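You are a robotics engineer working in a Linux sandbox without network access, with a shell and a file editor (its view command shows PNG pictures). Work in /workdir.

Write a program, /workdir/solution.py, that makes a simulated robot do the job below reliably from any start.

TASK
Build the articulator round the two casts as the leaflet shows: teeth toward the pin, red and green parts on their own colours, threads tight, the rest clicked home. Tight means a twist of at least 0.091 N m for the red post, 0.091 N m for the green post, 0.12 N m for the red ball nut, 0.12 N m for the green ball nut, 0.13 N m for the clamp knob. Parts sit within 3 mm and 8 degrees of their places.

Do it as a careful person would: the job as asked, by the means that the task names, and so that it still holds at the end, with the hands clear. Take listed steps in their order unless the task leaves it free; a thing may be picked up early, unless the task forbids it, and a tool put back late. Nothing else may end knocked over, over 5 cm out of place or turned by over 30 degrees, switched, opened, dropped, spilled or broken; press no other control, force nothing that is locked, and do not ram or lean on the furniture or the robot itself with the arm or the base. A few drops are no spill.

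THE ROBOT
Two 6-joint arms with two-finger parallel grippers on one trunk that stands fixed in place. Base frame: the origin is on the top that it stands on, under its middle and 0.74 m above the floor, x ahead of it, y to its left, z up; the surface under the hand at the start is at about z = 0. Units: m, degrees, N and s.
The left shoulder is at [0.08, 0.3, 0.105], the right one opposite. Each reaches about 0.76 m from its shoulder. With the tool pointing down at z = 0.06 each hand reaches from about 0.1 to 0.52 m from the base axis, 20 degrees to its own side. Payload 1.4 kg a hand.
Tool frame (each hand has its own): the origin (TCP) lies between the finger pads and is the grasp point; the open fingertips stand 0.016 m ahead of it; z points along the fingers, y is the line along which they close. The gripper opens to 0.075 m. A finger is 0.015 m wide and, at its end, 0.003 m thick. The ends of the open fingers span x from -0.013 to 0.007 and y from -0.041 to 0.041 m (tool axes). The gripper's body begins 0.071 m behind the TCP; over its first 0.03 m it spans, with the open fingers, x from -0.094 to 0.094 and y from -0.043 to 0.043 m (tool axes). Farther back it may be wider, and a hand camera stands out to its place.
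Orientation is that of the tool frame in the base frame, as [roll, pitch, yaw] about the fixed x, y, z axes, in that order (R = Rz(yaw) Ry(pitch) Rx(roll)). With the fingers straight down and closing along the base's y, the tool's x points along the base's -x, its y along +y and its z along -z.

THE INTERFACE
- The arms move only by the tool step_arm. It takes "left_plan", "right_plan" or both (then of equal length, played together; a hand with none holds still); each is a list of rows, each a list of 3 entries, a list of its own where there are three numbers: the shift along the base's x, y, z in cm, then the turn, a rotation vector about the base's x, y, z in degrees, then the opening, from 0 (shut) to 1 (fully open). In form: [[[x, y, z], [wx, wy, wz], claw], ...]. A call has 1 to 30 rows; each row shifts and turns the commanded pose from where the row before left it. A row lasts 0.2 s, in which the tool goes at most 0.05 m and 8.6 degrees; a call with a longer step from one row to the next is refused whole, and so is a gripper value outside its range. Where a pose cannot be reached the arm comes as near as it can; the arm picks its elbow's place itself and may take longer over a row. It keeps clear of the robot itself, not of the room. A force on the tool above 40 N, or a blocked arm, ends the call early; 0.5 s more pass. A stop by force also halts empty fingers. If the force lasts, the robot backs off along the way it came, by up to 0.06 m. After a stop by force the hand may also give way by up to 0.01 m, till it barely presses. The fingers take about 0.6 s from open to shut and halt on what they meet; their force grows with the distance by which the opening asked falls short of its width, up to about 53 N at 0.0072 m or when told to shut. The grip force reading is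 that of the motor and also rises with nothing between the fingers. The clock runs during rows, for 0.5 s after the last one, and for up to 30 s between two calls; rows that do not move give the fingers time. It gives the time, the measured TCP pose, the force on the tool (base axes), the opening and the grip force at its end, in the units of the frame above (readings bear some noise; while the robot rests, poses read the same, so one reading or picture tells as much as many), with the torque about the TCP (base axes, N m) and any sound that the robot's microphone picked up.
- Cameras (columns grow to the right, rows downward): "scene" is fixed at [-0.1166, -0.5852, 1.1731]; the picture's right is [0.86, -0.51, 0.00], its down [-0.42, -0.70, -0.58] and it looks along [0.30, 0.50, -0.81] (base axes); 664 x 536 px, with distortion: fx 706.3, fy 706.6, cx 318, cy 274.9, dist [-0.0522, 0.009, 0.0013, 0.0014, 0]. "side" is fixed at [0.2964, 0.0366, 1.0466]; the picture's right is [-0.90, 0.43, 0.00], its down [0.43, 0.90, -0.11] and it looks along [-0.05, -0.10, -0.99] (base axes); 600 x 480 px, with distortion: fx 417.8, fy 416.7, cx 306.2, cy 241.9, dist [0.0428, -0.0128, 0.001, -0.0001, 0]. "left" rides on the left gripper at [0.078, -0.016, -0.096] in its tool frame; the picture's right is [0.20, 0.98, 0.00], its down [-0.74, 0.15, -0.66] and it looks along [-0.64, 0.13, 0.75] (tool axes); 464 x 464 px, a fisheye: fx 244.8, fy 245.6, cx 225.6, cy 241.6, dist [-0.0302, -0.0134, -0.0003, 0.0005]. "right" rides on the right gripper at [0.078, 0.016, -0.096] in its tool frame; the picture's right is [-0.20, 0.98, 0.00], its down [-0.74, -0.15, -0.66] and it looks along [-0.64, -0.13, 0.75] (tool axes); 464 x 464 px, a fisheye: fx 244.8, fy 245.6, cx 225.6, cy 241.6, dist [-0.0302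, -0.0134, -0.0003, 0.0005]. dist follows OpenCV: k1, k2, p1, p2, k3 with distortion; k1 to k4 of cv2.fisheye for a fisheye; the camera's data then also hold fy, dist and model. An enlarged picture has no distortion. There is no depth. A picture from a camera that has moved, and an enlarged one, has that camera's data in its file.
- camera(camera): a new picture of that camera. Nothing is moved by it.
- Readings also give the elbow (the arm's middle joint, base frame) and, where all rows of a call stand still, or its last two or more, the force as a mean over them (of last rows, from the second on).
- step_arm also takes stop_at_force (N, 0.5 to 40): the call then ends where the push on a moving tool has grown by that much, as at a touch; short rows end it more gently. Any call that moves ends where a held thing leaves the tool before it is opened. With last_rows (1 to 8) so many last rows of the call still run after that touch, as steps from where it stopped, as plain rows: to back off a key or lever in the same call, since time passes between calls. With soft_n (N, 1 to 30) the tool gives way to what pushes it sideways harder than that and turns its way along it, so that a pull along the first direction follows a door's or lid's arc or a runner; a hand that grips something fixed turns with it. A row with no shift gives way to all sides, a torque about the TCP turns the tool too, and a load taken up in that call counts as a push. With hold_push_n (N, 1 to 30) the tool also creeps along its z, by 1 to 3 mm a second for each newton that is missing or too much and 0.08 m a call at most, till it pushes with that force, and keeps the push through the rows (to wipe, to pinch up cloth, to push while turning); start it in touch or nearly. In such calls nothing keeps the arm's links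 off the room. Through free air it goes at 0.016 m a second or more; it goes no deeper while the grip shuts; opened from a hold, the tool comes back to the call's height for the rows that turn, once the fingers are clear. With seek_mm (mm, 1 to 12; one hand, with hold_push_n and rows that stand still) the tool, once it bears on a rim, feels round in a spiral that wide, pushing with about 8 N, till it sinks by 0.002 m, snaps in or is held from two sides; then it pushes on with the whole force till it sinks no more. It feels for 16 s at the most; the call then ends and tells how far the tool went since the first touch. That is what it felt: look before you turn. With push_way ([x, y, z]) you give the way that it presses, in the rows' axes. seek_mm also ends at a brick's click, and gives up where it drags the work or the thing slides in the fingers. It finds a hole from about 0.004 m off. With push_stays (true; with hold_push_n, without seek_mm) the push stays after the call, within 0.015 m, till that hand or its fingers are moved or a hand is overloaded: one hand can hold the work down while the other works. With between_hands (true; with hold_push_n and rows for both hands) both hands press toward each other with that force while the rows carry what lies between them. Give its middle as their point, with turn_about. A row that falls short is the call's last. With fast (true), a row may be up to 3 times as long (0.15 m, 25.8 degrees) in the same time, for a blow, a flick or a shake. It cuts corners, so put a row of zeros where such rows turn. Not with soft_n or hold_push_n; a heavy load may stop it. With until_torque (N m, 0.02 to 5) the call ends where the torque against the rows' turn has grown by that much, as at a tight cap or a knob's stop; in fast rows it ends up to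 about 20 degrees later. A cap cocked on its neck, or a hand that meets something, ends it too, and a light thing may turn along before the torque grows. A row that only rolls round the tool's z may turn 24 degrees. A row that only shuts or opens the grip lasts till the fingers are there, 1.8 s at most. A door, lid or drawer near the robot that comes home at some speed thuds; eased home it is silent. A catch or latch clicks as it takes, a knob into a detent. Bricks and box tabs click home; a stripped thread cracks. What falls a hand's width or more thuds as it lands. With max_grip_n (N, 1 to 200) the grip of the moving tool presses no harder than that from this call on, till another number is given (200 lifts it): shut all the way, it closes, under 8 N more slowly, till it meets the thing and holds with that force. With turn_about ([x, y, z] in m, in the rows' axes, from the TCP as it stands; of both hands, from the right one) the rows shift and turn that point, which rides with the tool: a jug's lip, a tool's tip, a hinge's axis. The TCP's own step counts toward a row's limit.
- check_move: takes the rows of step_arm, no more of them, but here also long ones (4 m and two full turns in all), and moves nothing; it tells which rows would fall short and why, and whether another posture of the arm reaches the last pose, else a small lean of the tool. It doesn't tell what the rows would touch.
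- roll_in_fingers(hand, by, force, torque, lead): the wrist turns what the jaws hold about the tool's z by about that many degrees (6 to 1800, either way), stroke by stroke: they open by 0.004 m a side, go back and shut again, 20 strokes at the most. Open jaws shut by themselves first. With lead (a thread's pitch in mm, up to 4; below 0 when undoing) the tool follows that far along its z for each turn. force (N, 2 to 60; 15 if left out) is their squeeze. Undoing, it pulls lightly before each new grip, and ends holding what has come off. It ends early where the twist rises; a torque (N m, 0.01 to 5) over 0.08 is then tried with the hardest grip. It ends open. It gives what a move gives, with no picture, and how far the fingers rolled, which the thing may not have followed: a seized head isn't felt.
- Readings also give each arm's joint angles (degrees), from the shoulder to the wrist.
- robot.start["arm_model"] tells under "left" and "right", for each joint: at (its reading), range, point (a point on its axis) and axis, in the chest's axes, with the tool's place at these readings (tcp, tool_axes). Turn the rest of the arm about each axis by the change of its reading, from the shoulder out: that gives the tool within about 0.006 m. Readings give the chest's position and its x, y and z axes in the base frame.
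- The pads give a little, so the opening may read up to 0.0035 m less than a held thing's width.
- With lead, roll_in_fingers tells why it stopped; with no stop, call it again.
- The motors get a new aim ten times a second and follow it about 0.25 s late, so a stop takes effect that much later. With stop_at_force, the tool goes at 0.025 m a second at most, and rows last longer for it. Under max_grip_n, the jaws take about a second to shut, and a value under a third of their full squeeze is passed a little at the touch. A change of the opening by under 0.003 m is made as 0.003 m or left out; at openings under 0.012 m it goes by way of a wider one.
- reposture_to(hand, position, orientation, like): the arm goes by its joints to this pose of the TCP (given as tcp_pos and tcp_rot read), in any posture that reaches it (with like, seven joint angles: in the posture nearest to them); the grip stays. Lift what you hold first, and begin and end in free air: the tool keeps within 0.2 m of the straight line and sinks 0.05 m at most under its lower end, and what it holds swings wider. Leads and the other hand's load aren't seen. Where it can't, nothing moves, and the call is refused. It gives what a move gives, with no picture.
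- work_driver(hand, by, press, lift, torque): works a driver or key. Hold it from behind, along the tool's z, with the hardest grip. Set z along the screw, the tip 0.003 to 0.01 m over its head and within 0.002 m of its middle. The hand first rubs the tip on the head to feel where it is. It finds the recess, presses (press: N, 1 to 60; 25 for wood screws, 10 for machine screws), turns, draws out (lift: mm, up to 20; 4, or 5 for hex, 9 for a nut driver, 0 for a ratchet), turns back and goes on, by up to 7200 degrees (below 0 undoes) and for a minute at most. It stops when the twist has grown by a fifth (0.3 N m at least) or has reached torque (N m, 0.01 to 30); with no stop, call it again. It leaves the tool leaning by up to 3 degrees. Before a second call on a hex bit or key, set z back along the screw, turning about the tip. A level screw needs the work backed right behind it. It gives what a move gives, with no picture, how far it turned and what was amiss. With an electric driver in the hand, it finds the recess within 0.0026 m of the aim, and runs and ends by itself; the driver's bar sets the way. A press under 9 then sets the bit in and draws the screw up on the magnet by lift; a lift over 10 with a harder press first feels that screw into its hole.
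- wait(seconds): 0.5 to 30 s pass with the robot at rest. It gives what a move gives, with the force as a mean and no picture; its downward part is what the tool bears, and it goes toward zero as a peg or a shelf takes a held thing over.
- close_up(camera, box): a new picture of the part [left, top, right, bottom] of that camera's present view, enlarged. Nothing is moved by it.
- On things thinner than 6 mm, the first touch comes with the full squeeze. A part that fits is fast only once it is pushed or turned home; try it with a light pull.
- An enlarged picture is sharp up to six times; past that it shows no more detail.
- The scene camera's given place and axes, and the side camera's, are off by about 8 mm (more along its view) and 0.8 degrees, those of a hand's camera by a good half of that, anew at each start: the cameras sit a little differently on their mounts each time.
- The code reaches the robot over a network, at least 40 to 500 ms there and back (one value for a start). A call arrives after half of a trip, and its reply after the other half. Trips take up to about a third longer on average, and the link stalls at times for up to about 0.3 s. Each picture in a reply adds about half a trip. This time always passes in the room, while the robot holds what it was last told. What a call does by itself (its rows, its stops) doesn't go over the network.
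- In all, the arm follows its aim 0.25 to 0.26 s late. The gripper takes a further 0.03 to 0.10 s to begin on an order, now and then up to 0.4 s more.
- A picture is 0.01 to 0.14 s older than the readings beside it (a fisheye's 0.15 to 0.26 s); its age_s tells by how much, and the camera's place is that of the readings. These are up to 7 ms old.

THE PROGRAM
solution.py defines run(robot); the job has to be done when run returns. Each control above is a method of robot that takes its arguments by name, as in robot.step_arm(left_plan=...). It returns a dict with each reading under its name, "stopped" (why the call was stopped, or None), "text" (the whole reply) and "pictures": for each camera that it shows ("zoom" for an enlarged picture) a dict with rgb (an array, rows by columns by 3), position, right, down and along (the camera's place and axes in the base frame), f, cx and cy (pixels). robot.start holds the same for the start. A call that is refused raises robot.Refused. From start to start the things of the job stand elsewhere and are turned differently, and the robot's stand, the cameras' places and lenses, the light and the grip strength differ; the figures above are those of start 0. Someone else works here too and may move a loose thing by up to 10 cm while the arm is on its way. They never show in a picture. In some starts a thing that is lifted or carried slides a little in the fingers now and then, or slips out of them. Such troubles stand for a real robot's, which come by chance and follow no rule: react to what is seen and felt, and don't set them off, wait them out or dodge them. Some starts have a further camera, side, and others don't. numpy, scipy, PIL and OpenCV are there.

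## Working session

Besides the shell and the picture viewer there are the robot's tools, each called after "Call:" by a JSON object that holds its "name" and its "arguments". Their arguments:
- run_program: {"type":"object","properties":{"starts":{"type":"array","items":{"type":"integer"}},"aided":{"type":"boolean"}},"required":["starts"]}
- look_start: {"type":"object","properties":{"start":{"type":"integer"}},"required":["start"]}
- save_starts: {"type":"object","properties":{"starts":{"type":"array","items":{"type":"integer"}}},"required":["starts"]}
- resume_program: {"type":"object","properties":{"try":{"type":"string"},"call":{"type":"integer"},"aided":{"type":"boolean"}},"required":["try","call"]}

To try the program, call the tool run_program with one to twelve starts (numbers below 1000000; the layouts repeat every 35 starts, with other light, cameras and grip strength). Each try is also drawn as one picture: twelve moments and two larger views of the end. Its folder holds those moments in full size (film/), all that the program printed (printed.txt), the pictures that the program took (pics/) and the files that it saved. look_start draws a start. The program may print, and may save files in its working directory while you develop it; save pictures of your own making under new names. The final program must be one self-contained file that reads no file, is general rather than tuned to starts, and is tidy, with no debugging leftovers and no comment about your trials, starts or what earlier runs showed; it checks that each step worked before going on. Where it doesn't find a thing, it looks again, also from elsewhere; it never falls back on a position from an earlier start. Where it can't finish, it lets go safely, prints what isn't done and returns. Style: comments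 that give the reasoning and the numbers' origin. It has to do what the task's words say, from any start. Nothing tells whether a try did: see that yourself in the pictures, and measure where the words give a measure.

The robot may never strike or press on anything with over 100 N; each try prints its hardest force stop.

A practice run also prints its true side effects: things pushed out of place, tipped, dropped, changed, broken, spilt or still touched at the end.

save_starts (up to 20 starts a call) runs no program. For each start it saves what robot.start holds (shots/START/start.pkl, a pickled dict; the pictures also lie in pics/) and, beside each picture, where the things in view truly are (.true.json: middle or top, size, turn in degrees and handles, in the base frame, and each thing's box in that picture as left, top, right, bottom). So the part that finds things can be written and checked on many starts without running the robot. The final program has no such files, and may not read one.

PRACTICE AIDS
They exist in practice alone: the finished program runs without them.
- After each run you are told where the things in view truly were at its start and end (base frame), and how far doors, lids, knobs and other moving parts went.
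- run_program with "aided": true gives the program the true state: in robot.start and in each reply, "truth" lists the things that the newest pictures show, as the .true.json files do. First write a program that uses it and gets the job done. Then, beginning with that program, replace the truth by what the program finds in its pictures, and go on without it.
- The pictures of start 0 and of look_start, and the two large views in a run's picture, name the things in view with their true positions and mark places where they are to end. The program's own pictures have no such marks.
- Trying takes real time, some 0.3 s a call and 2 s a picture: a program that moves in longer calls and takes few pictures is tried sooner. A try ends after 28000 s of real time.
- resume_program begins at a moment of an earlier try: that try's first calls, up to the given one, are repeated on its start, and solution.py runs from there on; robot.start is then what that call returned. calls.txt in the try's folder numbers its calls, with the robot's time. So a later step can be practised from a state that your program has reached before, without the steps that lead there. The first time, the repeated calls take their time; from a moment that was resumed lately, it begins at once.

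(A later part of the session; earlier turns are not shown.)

```bash
cd /workdir; ls; wc -l src/*.py dev/*.py; cat src/00_head.py src/10_geom.py src/20_kin.py src/22_hand.py
```

```text
dev
pics
runs
shots
solution.py
src
start0
tmp
    14 src/00_head.py
    71 src/10_geom.py
    75 src/20_kin.py
    53 src/22_hand.py
   152 src/30_shape.py
   156 src/32_parts.py
   170 src/36_belief.py
    76 src/38_kit.py
   297 src/40_view.py
    52 src/44_camera.py
   103 src/50_arm.py
   105 src/60_find.py
    84 src/62_room.py
   134 src/64_bench.py
     4 dev/build.py
    23 dev/cal1.py
    29 dev/cal3.py
    24 dev/cam.py
  1542 dev/core.py
    24 dev/d1.py
    45 dev/d2.py
    28 dev/dbg.py
    34 dev/ds.py
    55 dev/exp.py
    20 dev/fg1.py
    18 dev/fr1.py
    18 dev/kinfit.py
    11 dev/lay.py
     6 dev/lay1.py
    21 dev/leaf.py
    11 dev/mont.py
    16 dev/odd.py
    21 dev/orth.py
     7 dev/sf1.py
    20 dev/sf2.py
    39 dev/sf3.py
    17 dev/sf4.py
    12 dev/sf5.py
    16 dev/sf6.py
    56 dev/shapefit.py
    83 dev/simple.py
    12 dev/sv.py
    14 dev/v1.py
  3768 total
"""Builds the dental articulator of the leaflet with two soft arms."""
import itertools
import math

import cv2
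import numpy as np
from scipy import ndimage
from scipy.spatial import ConvexHull
from scipy.spatial.transform import Rotation

MM = 0.001
DEG = math.pi / 180
X, Y, Z = np.eye(3)


# ======================================================================================
# Poses. A pose is a 4 x 4 matrix; lengths are metres and angles radians.
# ======================================================================================

def unit(v):
    v = np.asarray(v, float)
    return v / np.maximum(np.linalg.norm(v, axis=-1, keepdims=True), 1e-12)


def rot(vector):
    """Rotation matrix of a rotation vector, or a stack of them."""
    vector = np.array(vector, float)
    if vector.ndim == 1:
        return cv2.Rodrigues(vector)[0]
    return Rotation.from_rotvec(vector.reshape(-1, 3)).as_matrix().reshape(vector.shape + (3,))


def rotvec(matrix):
    return Rotation.from_matrix(matrix[:3, :3]).as_rotvec()


def pose(place=(0, 0, 0), rotation=np.eye(3)):
    T = np.zeros(np.broadcast_shapes(np.shape(place)[:-1], np.shape(rotation)[:-2]) + (4, 4))
    T[..., :3, :3], T[..., :3, 3], T[..., 3, 3] = rotation, place, 1
    return T


def inv(T):
    return pose(-T[:3, :3].T @ T[:3, 3], T[:3, :3].T)


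def apply(T, points):
    """The points as placed by T; a stack of poses gives a stack of point lists."""
    return np.asarray(points, float) @ np.swapaxes(T[..., :3, :3], -1, -2) + (
        T[:3, 3] if T.ndim == 2 else T[..., None, :3, 3])


def shifted(T, shift):
    return pose(T[..., :3, 3] + shift, T[..., :3, :3])


def nudged(T, step):
    """T shifted by step[:3] and turned about its own origin by step[3:], both in outer axes."""
    return pose(T[:3, 3] + step[:3], rot(step[3:]) @ T[:3, :3])


def difference(A, B):
    """The step that nudges B onto A."""
    return np.r_[A[:3, 3] - B[:3, 3], rotvec(A[:3, :3] @ B[:3, :3].T)]


def angle_between(a, b):
    return math.atan2(np.linalg.norm(np.cross(a, b)), np.dot(a, b))


def swing(a, b):
    """The smallest rotation that takes direction a to direction b."""
    axis = np.cross(a, b)
    if np.linalg.norm(axis) < 1e-9:
        axis = np.cross(a, X if abs(a[0]) < 0.9 else Y)
    return rot(unit(axis) * angle_between(a, b))


def yaw_of(T):
    return math.atan2(T[1, 0], T[0, 0])


def wrapped(angle):
    return (angle + math.pi) % (2 * math.pi) - math.pi


# ======================================================================================
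# Arm geometry, worked out from the joint axes in robot.start["arm_model"]. The left arm is the
# mirror image of the right one, so its joints 1, 5 and 6 are counted the other way round here.
# ======================================================================================

SIDES = ("left", "right")
ARM_BASE = {"left": np.array([0.06, 0.3, 0.105]), "right": np.array([0.06, -0.3, 0.105])}
SHOULDER_OUT, UPPER_ARM, FOREARM, WRIST = 0.02, 0.264, 0.25224, 0.074
FOREARM_KINK = 13.76 * DEG
TCP_FROM_WRIST = np.array([0.044, 0.0, 0.1663])        # the fingers stand beside the roll axis
JOINT_LOW = np.array([-148, -88, 2, -88, -88, -118]) * DEG
JOINT_HIGH = np.array([148, 118, 175, 88, 88, 118]) * DEG
TOOL_DOWN = np.diag([-1.0, 1.0, -1.0])


def link_frames(side, q):
    """Poses of the upper arm, forearm, wrist link, wrist centre and tool, also for a stack of q."""
    q1, q2, q3, q4, q5, q6 = np.moveaxis(q, -1, 0)[..., None]
    turn = rot(Z * q1)
    place = ARM_BASE[side] + SHOULDER_OUT * turn[..., 0]
    frames = []
    for lean, length in ((q2, UPPER_ARM), (q2 + q3 - FOREARM_KINK, FOREARM), (q2 + q3 + q4, WRIST)):
        axes = turn @ rot(Y * lean)
        frames.append(pose(place, axes))
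        place = place + axes[..., 2] * length
    axes = axes @ rot(X * q5)
    frames.append(pose(place, axes))
    axes = axes @ rot(Z * q6)
    return frames + [pose(place + axes @ TCP_FROM_WRIST, axes)]


def forward(side, q):
    return link_frames(side, q)[-1]


def jacobian(side, q):
    """Shift and turn of the TCP for a turn of each joint."""
    upper, fore, wrist, centre, tool = link_frames(side, q)
    points = np.array([ARM_BASE[side]] + [T[:3, 3] for T in (upper, fore, wrist, centre, centre)])
    axes = np.array([Z, upper[:3, 1], upper[:3, 1], upper[:3, 1], centre[:3, 0], centre[:3, 2]])
    return np.vstack([np.cross(axes, tool[:3, 3] - points).T, axes.T])


def inverse(side, T):
    """Joint angles (elbow up) for one tool pose or a stack of them; NaN beyond the arm's length."""
    R = T[..., :3, :3]
    w = T[..., :3, 3] - R @ TCP_FROM_WRIST - ARM_BASE[side]
    q1 = np.arctan2(w[..., 1], w[..., 0])
    c, s = np.cos(q1)[..., None], np.sin(q1)[..., None]
    out, across = c * R[..., 0, :] + s * R[..., 1, :], c * R[..., 1, :] - s * R[..., 0, :]
    lean = np.arctan2(out[..., 2], R[..., 2, 2]) % (2 * math.pi)
    r = np.hypot(w[..., 0], w[..., 1]) - SHOULDER_OUT - WRIST * np.sin(lean)
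    h = w[..., 2] - WRIST * np.cos(lean)
    with np.errstate(invalid="ignore"):
        bend = np.arccos((r * r + h * h - UPPER_ARM ** 2 - FOREARM ** 2) / (2 * UPPER_ARM * FOREARM))
    q2 = np.arctan2(r, h) - np.arctan2(FOREARM * np.sin(bend), UPPER_ARM + FOREARM * np.cos(bend))
    q3 = bend + FOREARM_KINK
    return np.stack([q1, q2, q3, lean - q2 - q3, -np.arcsin(np.clip(across[..., 2], -1, 1)),
                     np.arctan2(across[..., 0], across[..., 1])], -1)


def joint_room(q):
    """How far the tightest joint is from its end; negative for a pose out of reach."""
    return np.nan_to_num(np.minimum(q - JOINT_LOW, JOINT_HIGH - q).min(-1), nan=-1.0)


def weight_torques(q):
    """What the arm's weight adds to the torques of joints 2 to 4 (N m) over that in the middle of the
    bench. The masses (1.4, 1.0 and 1.45 kg) are guesses from the links' sizes; only ratios matter."""
    upper, fore, hand = np.sin([q[1], q[1] + q[2] - FOREARM_KINK, q[1] + q[2] + q[3]])
    fourth = 1.45 * 0.09 * hand
    third = fourth + (0.13 + 1.45 * FOREARM) * fore
    return 9.81 * np.array([third + (1.4 * 0.13 + 2.45 * UPPER_ARM) * upper, third, fourth]) - (7.0, 4.7, 0.0)



# The robot's bulk, as spheres (x, y, z, radius), measured in the fixed cameras' pictures. The big ones
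# have a few millimetres to spare, since a degree of error moves them more than it does the fingertips.

# Sections of a finger in mm: tool z, its inner and outer face from the gripping plane, and its heel in x.
FINGER_SECTIONS = np.array([(16, 0, 2.75, -4.5), (2.5, 0, 5.15, -16.8), (-11.3, 0.85, 7.65, -29.3),
                            (-39, 2.5, 19.2, -54.6), (-53, 3.4, 25, -95)])
FINGER_FRONT = 6.5


def finger_spheres():
    spheres = []
    for z in (14.6, 12, 8.5, 4, -2, -9, -17, -26, -36, -47):
        inner, outer, heel = (np.interp(-z, -FINGER_SECTIONS[:, 0], FINGER_SECTIONS[:, k]) for k in (1, 2, 3))
        radius = (outer - inner) / 2
        spheres += [(x, inner + radius, z, radius) for x in np.linspace(heel + radius, FINGER_FRONT - radius, 4)]
    return np.array(spheres + [(x, 14, -60, 14) for x in (-83, -63, -43, -23, -3)]) * MM


FINGER_SPHERES = finger_spheres()
PALM_SPHERES = np.array([(x, y, -78, 16) for x in (-83, -63, -43, -23, -3) for y in (-34, -11, 11, 34)]
                        + [(-44, 0, z, 34) for z in (-105, -130, -166)]) * MM


def placed(T, spheres):
    centres = apply(T, spheres[:, :3])
    return np.concatenate([centres, np.broadcast_to(spheres[:, 3:], centres.shape[:-1] + (1,))], -1)


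def hand_spheres(side, opening):
    """Fingers, palm and camera in tool axes."""
    way = 1 if side == "right" else -1
    camera = np.array([(85, 16 * way, -105, 23)] + [(x, x / 6 * way, x * 0.3 - 131, 11) for x in (0, 20, 40, 60)]) * MM
    finger = FINGER_SPHERES + (0, opening / 2, 0, 0)
    return np.vstack([finger, finger * (1, -1, 1, 1), PALM_SPHERES, camera])


LINK_SPHERES = [np.linspace((0, 0, 0, 0.04), (0, 0, UPPER_ARM, 0.047), 7),
                np.linspace((-0.058, 0, 0.014, 0.045), (0, 0, FOREARM, 0.04), 7),
                np.array([(0, 0, 0.037, 0.04), (-0.03, 0, WRIST, 0.042), (-0.058, 0, WRIST, 0.042)])]


def link_spheres(side, q):
    """Upper arm, forearm and wrist link, with the motor that stands out from it, in base axes."""
    return np.concatenate([placed(T, spheres) for T, spheres in zip(link_frames(side, q), LINK_SPHERES)], -2)


# The mast between the arms, and the arms' feet with their plates.
STAND_SPHERES = np.array([(-0.33 * z, 0, z, 0.05 if z < 0.1 else 0.03) for z in np.arange(0.02, 0.9, 0.03)]
                         + [(0.06, y, z, 0.05) for y in (-0.3, 0.3) for z in (0.02, 0.06, 0.1)])
PLATE_SPHERES = np.array([(x, y + d, 0, 0.022) for x in (0.035, 0.06, 0.085) for y in (-0.3, 0.3)
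                          for d in np.linspace(-0.085, 0.085, 7)])
```

```bash
cd /workdir; cat src/30_shape.py src/32_parts.py src/38_kit.py
```

```text
# ======================================================================================
# Shapes: edges to look for in pictures, and convex pieces that hide things and collide.
# ======================================================================================

# Colour classes. NONE stands for whatever lies behind a part, ANY for a surface of no fixed look.
NONE, ANY, BLUE, RED, GREEN, ORANGE, YELLOW, WOOD, BLACK, WHITE, STEEL = range(11)
# Hue, its half width (degrees) and the least saturation of the painted classes, from close-ups.
PAINTS = {BLUE: (213, 24, 0.17), RED: (358, 16, 0.30), GREEN: (138, 32, 0.25),
          ORANGE: (19, 11, 0.33), YELLOW: (46, 12, 0.28), WOOD: (30, 14, 0.17)}
EDGE_STEP = 1.0                                         # mm between two samples of an edge


def mirrored(half):
    """A whole outline, anticlockwise, from its right half listed front to back."""
    return list(half) + [(-x, y) for x, y in reversed(half)]


def octagon(half_x, half_y, cut):
    return mirrored([(half_x - cut, -half_y), (half_x, cut - half_y), (half_x, half_y - cut),
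                     (half_x - cut, half_y)])


def circle(radius, count):
    angles = np.arange(count) * 2 * math.pi / count
    return radius * np.c_[np.cos(angles), np.sin(angles)]


def at_height(outline, z):
    return np.c_[np.asarray(outline, float), np.full(len(outline), z)]


class Shape:
    """Built in millimetres by the methods below, then turned to metres by finish()."""

    def __init__(self):
        self.points, self.tangents = [], []
        self.cones, self.balls = [], []                 # their outlines depend on the viewpoint
        self.corners, self.colours = [], []             # one entry for each convex piece

    def piece(self, corners, colour):
        self.corners.append(np.asarray(corners, float))
        self.colours.append(colour)

    def edge(self, a, b):
        length = np.linalg.norm(b - a)
        count = max(1, round(length / EDGE_STEP))
        self.points.append(a + np.outer((np.arange(count) + 0.5) / count, b - a))
        self.tangents.append(np.tile((b - a) / length, (count, 1)))

    def loop(self, corners):
        for a, b in zip(corners, np.roll(corners, -1, 0)):
            self.edge(a, b)

    def ring(self, radius, z, at=(0, 0)):
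        around = circle(1, max(12, round(2 * math.pi * radius / EDGE_STEP)))
        self.points.append(at_height(around * radius + at, z))
        self.tangents.append(at_height(around[:, ::-1] * (-1, 1), 0))

    def slab(self, outline, low, high, colour, convex=None, top=None):
        """An upright prism. convex lists corner numbers that cut a hollow outline into convex
        pieces; top is the outline of the upper face where the walls lean."""
        under, over = at_height(outline, low), at_height(outline if top is None else top, high)
        self.loop(under)
        self.loop(over)
        for a, b in zip(under, over):
            self.edge(a, b)
        for numbers in convex or [list(range(len(outline)))]:
            self.piece(np.r_[under[numbers], over[numbers]], colour)

    def lathe(self, profile, colour, at=(0, 0)):
        """A convex solid of revolution through the (radius, z) points of profile."""
        for radius, z in profile:
            self.ring(radius, z, at)
        self.cones += [(*at, *a, *b) for a, b in zip(profile, profile[1:])]
        sides = 20 if max(radius for radius, _ in profile) > 5 else 10
        self.piece(np.vstack([at_height(circle(radius, sides) + at, z) for radius, z in profile]), colour)

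    def peg(self, radius, low, high, at=(0, 0), colour=STEEL, chamfer=1.0):
        self.lathe([(radius, low), (radius, high - chamfer), (radius - chamfer, high)], colour, at)

    def ball(self, radius, z, colour):
        self.balls.append((0, 0, z, radius))
        self.piece(np.vstack([at_height(circle(radius * math.cos(a), 12), z + radius * math.sin(a))
                              for a in np.radians([-75, -45, -15, 15, 45, 75])]), colour)

    def spot(self, radius, z, at=(0, 0), colour=ANY):
        """A painted disc or the mouth of a hole in a level face."""
        self.ring(radius, z, at)
        self.piece(np.vstack([at_height(circle(radius, 12) + at, z + d) for d in (-0.05, 0.05)]), colour)

    def finish(self):
        self.points = np.vstack(self.points) * MM
        self.tangents = np.vstack(self.tangents)
        self.cones = np.reshape(self.cones, (-1, 6)) * MM
        self.balls = np.reshape(self.balls, (-1, 4)) * MM
        self.corners = [corners * MM for corners in self.corners]
        self.colours = np.array(self.colours)
        planes = []
        for corners in self.corners:
            faces = ConvexHull(corners).equations
            planes.append(faces[np.unique(faces.round(5) + 0.0, axis=0, return_index=True)[1]])
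        self.planes = np.vstack(planes).astype(np.float32)
        self.first_plane = np.cumsum([0] + [len(p) for p in planes[:-1]])
        everything = np.vstack(self.corners)
        self.hull = everything[ConvexHull(everything).vertices]
        self.low, self.high = everything.min(0), everything.max(0)
        self.middle = (self.low + self.high) / 2
        self.radius = np.linalg.norm(self.hull - self.middle, axis=1).max()
        return self

    def middle_of(self, colour):
        corners = np.vstack([corners for corners, own in zip(self.corners, self.colours) if own == colour])
        return (corners.min(0) + corners.max(0)) / 2

    def outline(self, eye):
        """Points and directions of all edges, with the limbs of round pieces as seen from eye."""
        points, tangents = [self.points], [self.tangents]
        for x, y, r0, z0, r1, z1 in self.cones:
            slope = (r1 - r0) / (z1 - z0)
            cosine = (r0 + slope * (eye[2] - z0)) / max(math.hypot(eye[0] - x, eye[1] - y), 1e-9)
            count = round(abs(z1 - z0) / (EDGE_STEP * MM))
            if abs(cosine) < 1 and count > 1:
                for sign in (-1, 1):
                    angle = math.atan2(eye[1] - y, eye[0] - x) + sign * math.acos(cosine)
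                    c, s = math.cos(angle), math.sin(angle)
                    a, b = np.array([[x + r0 * c, y + r0 * s, z0], [x + r1 * c, y + r1 * s, z1]])
                    points.append(a + np.outer((np.arange(count) + 0.5) / count, b - a))
                    tangents.append(np.tile(unit(b - a), (count, 1)))
        for *centre, radius in self.balls:
            sight = eye - centre
            sine = radius / np.linalg.norm(sight)
            axes, around = swing(Z, unit(sight)), circle(1, 36)
            points.append(centre + radius * at_height(around * math.sqrt(1 - sine ** 2), sine) @ axes.T)
            tangents.append(at_height(around[:, ::-1] * (-1, 1), 0) @ axes.T)
        return np.vstack(points), np.vstack(tangents)

    def cast(self, eye, rays):
        """For each ray eye + t * ray, the t at which it first meets the shape (or inf), and the piece."""
        closing = self.planes[:, :3] @ rays.T.astype(np.float32)
        closing[closing == 0] = 1e-12
        t = -(self.planes[:, :3] @ eye + self.planes[:, 3]).astype(np.float32)[:, None] / closing
        enter = np.maximum.reduceat(np.where(closing < 0, t, -np.inf), self.first_plane)
        leave = np.minimum.reduceat(np.where(closing > 0, t, np.inf), self.first_plane)
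        enter[(enter >= leave) | (enter < 0)] = np.inf
        return enter.min(0), enter.argmin(0)

    def distance(self, points):
        """Signed distance of points from the shape; it errs on the near side beyond corners."""
        heights = self.planes[:, :3] @ points.T.astype(np.float32) + self.planes[:, 3:]
        return np.maximum.reduceat(heights, self.first_plane).min(0)


# The parts, measured in enlarged pictures by fitting these very shapes to their edges. Each has z up as
# it sits in the articulator, its origin in its lowest face, x toward green and y toward the hinge.

T_SHAPE = [[0, 1, 2, 7, 8, 9], [2, 3, 4, 5, 6, 7]]      # the two convex pieces of a frame's outline
CAST_OUTLINE = mirrored([(10, -27), (23.3, -17.3), (29.7, -3.3), (29.7, 21), (23.2, 27)])


def lower_frame():
    s = Shape()
    s.slab(mirrored([(16, -80), (36, -30), (36, 28), (64, 40), (64, 70)]), 3.4, 15.5, BLUE, convex=T_SHAPE)
    for x, colour in ((-1, RED), (1, GREEN)):
        s.spot(11.5, 15.5, (50 * x, 56), colour)
        s.peg(3, 15.5, 27, (50 * x, 56))
        s.peg(2.5, 15.5, 23, (21 * x, 0))
    s.peg(4, 15.5, 21.7, (0, -64), chamfer=1.5)
    return s.finish()


def post(colour):
    s = Shape()
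    s.lathe([(8, 0), (8, 61.4), (7.4, 62)], colour)
    s.peg(3, 62, 79)
    s.spot(3.3, 0)
    return s.finish()


def cross_bar():
    s = Shape()
    s.slab(octagon(62, 9.9, 4.9), 0, 7.8, STEEL)
    for x in (-50, 50):
        s.spot(3.5, 7.8, (x, 0))
    return s.finish()


def ball_nut(colour):
    s = Shape()
    s.lathe([(8.85, 0), (8.85, 11), (7.7, 12)], colour)
    s.ball(6, 18.2, STEEL)
    s.spot(3.1, 0)
    return s.finish()


def black_plate():
    s = Shape()
    s.slab(octagon(29, 25, 8), 0, 7.9, BLACK)
    s.slab(octagon(10, 14, 2.8), 7.9, 13, BLACK, top=octagon(8.8, 12.8, 2.8))
    for x in (-21, 21):
        s.spot(3.1, 7.9, (x, 0))
    return s.finish()


def pin_table():
    s = Shape()
    s.lathe([(14, 1.8), (14, 9.3), (13.4, 9.9)], WHITE)
    s.piece(np.vstack([at_height(circle(11, 12), z) for z in (0, 1.8)]), ANY)
    s.spot(4.5, 0)
    return s.finish()


def horseshoe(s, colour, foot, shoulder, crown):
    """Gum and teeth. Only the foot of the gum is a crisp edge."""
    gum = ([(0, -25), (13.5, -21.5), (23, -11), (28.7, 5), (28.7, 23)],
           [(0, -5.5), (3, -5.5), (6, -5.5), (13, 7), (17, 24.5)])
    teeth = ([(0, -20), (11, -17), (19, -8), (24, 4), (25, 16)], [(0, -16), (8, -13), (14, -6), (18, 5), (19, 17)])
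    for side in (-1, 1):
        for k in range(4):
            s.piece(np.vstack([at_height(np.multiply(line[k:k + 2], (side, 1)), z)
                               for lines, z in ((gum, foot), (gum, shoulder), (teeth, crown)) for line in lines]), colour)
    return at_height(mirrored(gum[0] + gum[1][::-1])[:-1], foot)


def lower_cast():
    s = Shape()
    s.slab(CAST_OUTLINE, 0, 10.5, WHITE)
    s.loop(np.delete(horseshoe(s, YELLOW, 10.5, 19, 32.5), 9, 0))
    return s.finish()


def upper_cast():
    s = Shape()
    s.slab(CAST_OUTLINE, 22.8, 36.7, WHITE)
    s.slab(octagon(9.8, 14.2, 2.5), 36.7, 42, WHITE, top=octagon(8.8, 13.1, 2.5))
    horseshoe(s, BLUE, 22.8, 13, 0)
    return s.finish()


def orange_plate():
    s = Shape()
    s.slab(octagon(29, 25, 7.9), 0, 7.9, ORANGE)
    s.peg(3, 7.9, 30)
    s.peg(2.5, 7.9, 15, (0, -17))
    return s.finish()


def upper_frame():
    s = Shape()
    s.slab(mirrored([(11, -75), (20, -26), (20, 28), (64, 42), (64, 70)]), 0, 12.9, BLUE, convex=T_SHAPE)
    for x in (-50, 50):
        s.peg(4, 12.9, 18.8, (x, 56), chamfer=1.5)
    s.peg(2.5, 12.9, 19.8, (0, 46))
    for radius, y in ((3.5, 0), (3, -17), (4.4, -64)):
        s.spot(radius, 12.9, (0, y))
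    return s.finish()


def guide_pin():
    s = Shape()
    s.lathe([(1, 0), (3, 4), (3, 89.2)], STEEL)
    s.lathe([(6.9, 89.2), (6.9, 103)], YELLOW)
    return s.finish()


def clamp_knob():
    s = Shape()
    s.lathe([(12.8, 0.8), (12.8, 12.3), (11.5, 14)], BLACK)
    s.spot(3.1, 0)
    return s.finish()


def support_pin():
    s = Shape()
    s.lathe([(6, 0), (6, 32)], STEEL)
    s.lathe([(6.5, 32), (6.5, 37.2), (3.9, 40.2)], BLACK)
    s.spot(3.3, 0)
    return s.finish()


def joint_cap():
    s = Shape()
    s.lathe([(11, 0), (11, 8.2), (8.5, 10.8)], YELLOW)
    s.spot(4.6, 0)
    return s.finish()


def rack():
    """The loose board that the posts and the guide pin stand in; the red post is at its origin."""
    s = Shape()
    s.slab(np.add(octagon(101.8, 44, 4), (84.3, -24.4)), 0, 10, WOOD)
    s.slab(np.add(octagon(11, 11, 3), (168, 0)), 10, 40.5, WOOD)
    s.lathe([(2.2, 10), (2.2, 18)], WOOD, (126, 0))
    return s.finish()


def finger(way):
    """In tool axes, with its gripping face at y = 0 and its back toward way times y."""
    s = Shape()
    sections = [np.array([[FINGER_FRONT, inner, z], [FINGER_FRONT, outer, z], [heel, outer, z], [heel, inner, z]])
                * (1, way, 1) for z, inner, outer, heel in FINGER_SECTIONS]
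    s.loop(sections[0])
    for a, b in zip(sections, sections[1:]):
        s.piece(np.r_[a, b], BLACK)
        for k in (0, 1) if b is sections[-1] else (0, 1, 3):
            s.edge(a[k], b[k])
    return s.finish()



# ======================================================================================
# The kit: where each part belongs, how it may lie about, and where it can be held.
# ======================================================================================

ROUND = 24                                              # a round part is tried in so many spins


def leaning(degrees):
    """Which way is up, in the axes of a part that has fallen over by an angle about its x."""
    return rot(X * degrees * DEG) @ Z


class Part(Body):
    """Lengths are given in millimetres.

    seat: its place in the lower frame, and the part that carries it.
    spins: how many turns about z leave it the same.
    rests: which way may be up when it lies about, the usual ways first; rare ones follow after None.
    grips: the point between the pads, the line of closing, the width, and the range of how far the
        fingertips may pass that point.
    travel: how far it goes down from first meeting a peg to its seat; thread: how much of that is screwed.
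    """

    def __init__(self, name, shape, colour, seat, on=None, spins=1, rests=(0,), grips=(), travel=0, thread=0):
        super().__init__(shape, None)
        self.name, self.colour, self.on, self.spins = name, colour, on, spins
        self.seat, self.travel, self.thread = pose(np.multiply(seat, MM)), travel * MM, thread * MM
        self.usual = list(rests).index(None) if None in rests else len(rests)
        self.rests = [leaning(rest) if np.isscalar(rest) else rest for rest in rests if rest is not None]
        self.grips = grips
        self.small = shape.radius < 0.025 or spins == ROUND   # such a one often lies on top of another
        self.score, self.home = 0.0, False

    def resting(self, up, yaws):
        """Its poses with that way up and its middle over the origin, one for each of the yaws."""
        rotation = swing(up, Z) if up[2] > -0.999 else rot(X * math.pi)
        place = -rotation @ self.shape.middle
        place[2] = -(self.shape.hull @ up).min()
        return pose(rotation=rot(np.outer(yaws, Z))) @ pose(place, rotation)


def kit():
    """The parts in the order of the leaflet."""
    disc = (0, 38, None, 180, 90, 142)
    frame = Part("lower frame", lower_frame(), BLUE, (0, 0, 0))
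    posts = [Part(name + " post", post(colour), colour, (x, 56, 16), frame, ROUND, (0, None, 90),
                  [((0, 0, 50), Y, 16, (8, 17))], travel=11, thread=4)
             for name, colour, x in (("red", RED, -50), ("green", GREEN, 50))]
    bar = Part("cross bar", cross_bar(), STEEL, (0, 56, 78), frame, 2, (0, None, 90),
               [((x, 0, 3.9), Y, 19.8, (0, 3)) for x in (0, -25, 25)], travel=17)
    nuts = [Part(name + " ball nut", ball_nut(colour), colour, (x, 56, 86), on, ROUND, (90, 108, 0),
                 [((0, 0, 6.5), Y, 17.7, (1.5, 8))], travel=9, thread=4)
            for name, colour, x, on in (("red", RED, -50, posts[0]), ("green", GREEN, 50, posts[1]))]
    plate_grips = [((0, 0, 4), X, 58, (0, 12)), ((0, 0, 4), Y, 50, (0, 12))]
    black = Part("black plate", black_plate(), BLACK, (0, 0, 16), frame, 2, (0, None, 180, 90), plate_grips, travel=7)
    table = Part("pin table", pin_table(), WHITE, (0, -64, 16), frame, ROUND, disc,
                 [((0, 0, 5.5), Y, 28, (1.5, 8))], travel=6)
    lower = Part("lower cast", lower_cast(), YELLOW, (0, 0, 24), black, 1, (0, None, 180, -90),
                 [((0, 5, 5.2), X, 59.4, (1.5, 12)), ((0, 0, 5.2), Y, 54, (1.5, 12))], travel=5)
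    upper = Part("upper cast", upper_cast(), WHITE, (0, 0, 56.5), lower, 1, (0, None, 180, -90),
                 [((0, 5, 30), X, 59.4, (3, 12)), ((0, 0, 30), Y, 54, (3, 12))], travel=5)
    orange = Part("orange plate", orange_plate(), ORANGE, (0, 0, 93.5), upper, 1, (0, None, 139, -139, 90),
                  plate_grips, travel=5)
    top = Part("upper frame", upper_frame(), BLUE, (0, 0, 101.5), orange, 1, (0, None, 180, -90),
               [((0, 15, 6.5), X, 40, (1.5, 12))], travel=22)
    pin = Part("guide pin", guide_pin(), YELLOW, (0, -64, 26), top, ROUND, (0, None, -87),
               [((0, 0, 96), Y, 13.8, (3, 8))], travel=89)
    knob = Part("clamp knob", clamp_knob(), BLACK, (0, 0, 114.5), orange, ROUND, disc,
                [((0, 0, 6.5), Y, 25.6, (1.5, 8))], travel=9, thread=4)
    support = Part("support pin", support_pin(), BLACK, (0, 46, 114.5), top, ROUND, (90, None, 0),
                   [((0, 0, 22), Y, 12, (1.5, 12))], travel=7)
    caps = [Part("joint cap", joint_cap(), YELLOW, (x, 56, 114.5), top, ROUND, (0, 38, 180, None, 90, 142),
                 [((0, 0, 4.5), Y, 22, (0, 8))], travel=6) for x in (-50, 50)]
    return [frame, *posts, bar, *nuts, black, table, lower, upper, orange, top, pin, knob, support, *caps]
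```

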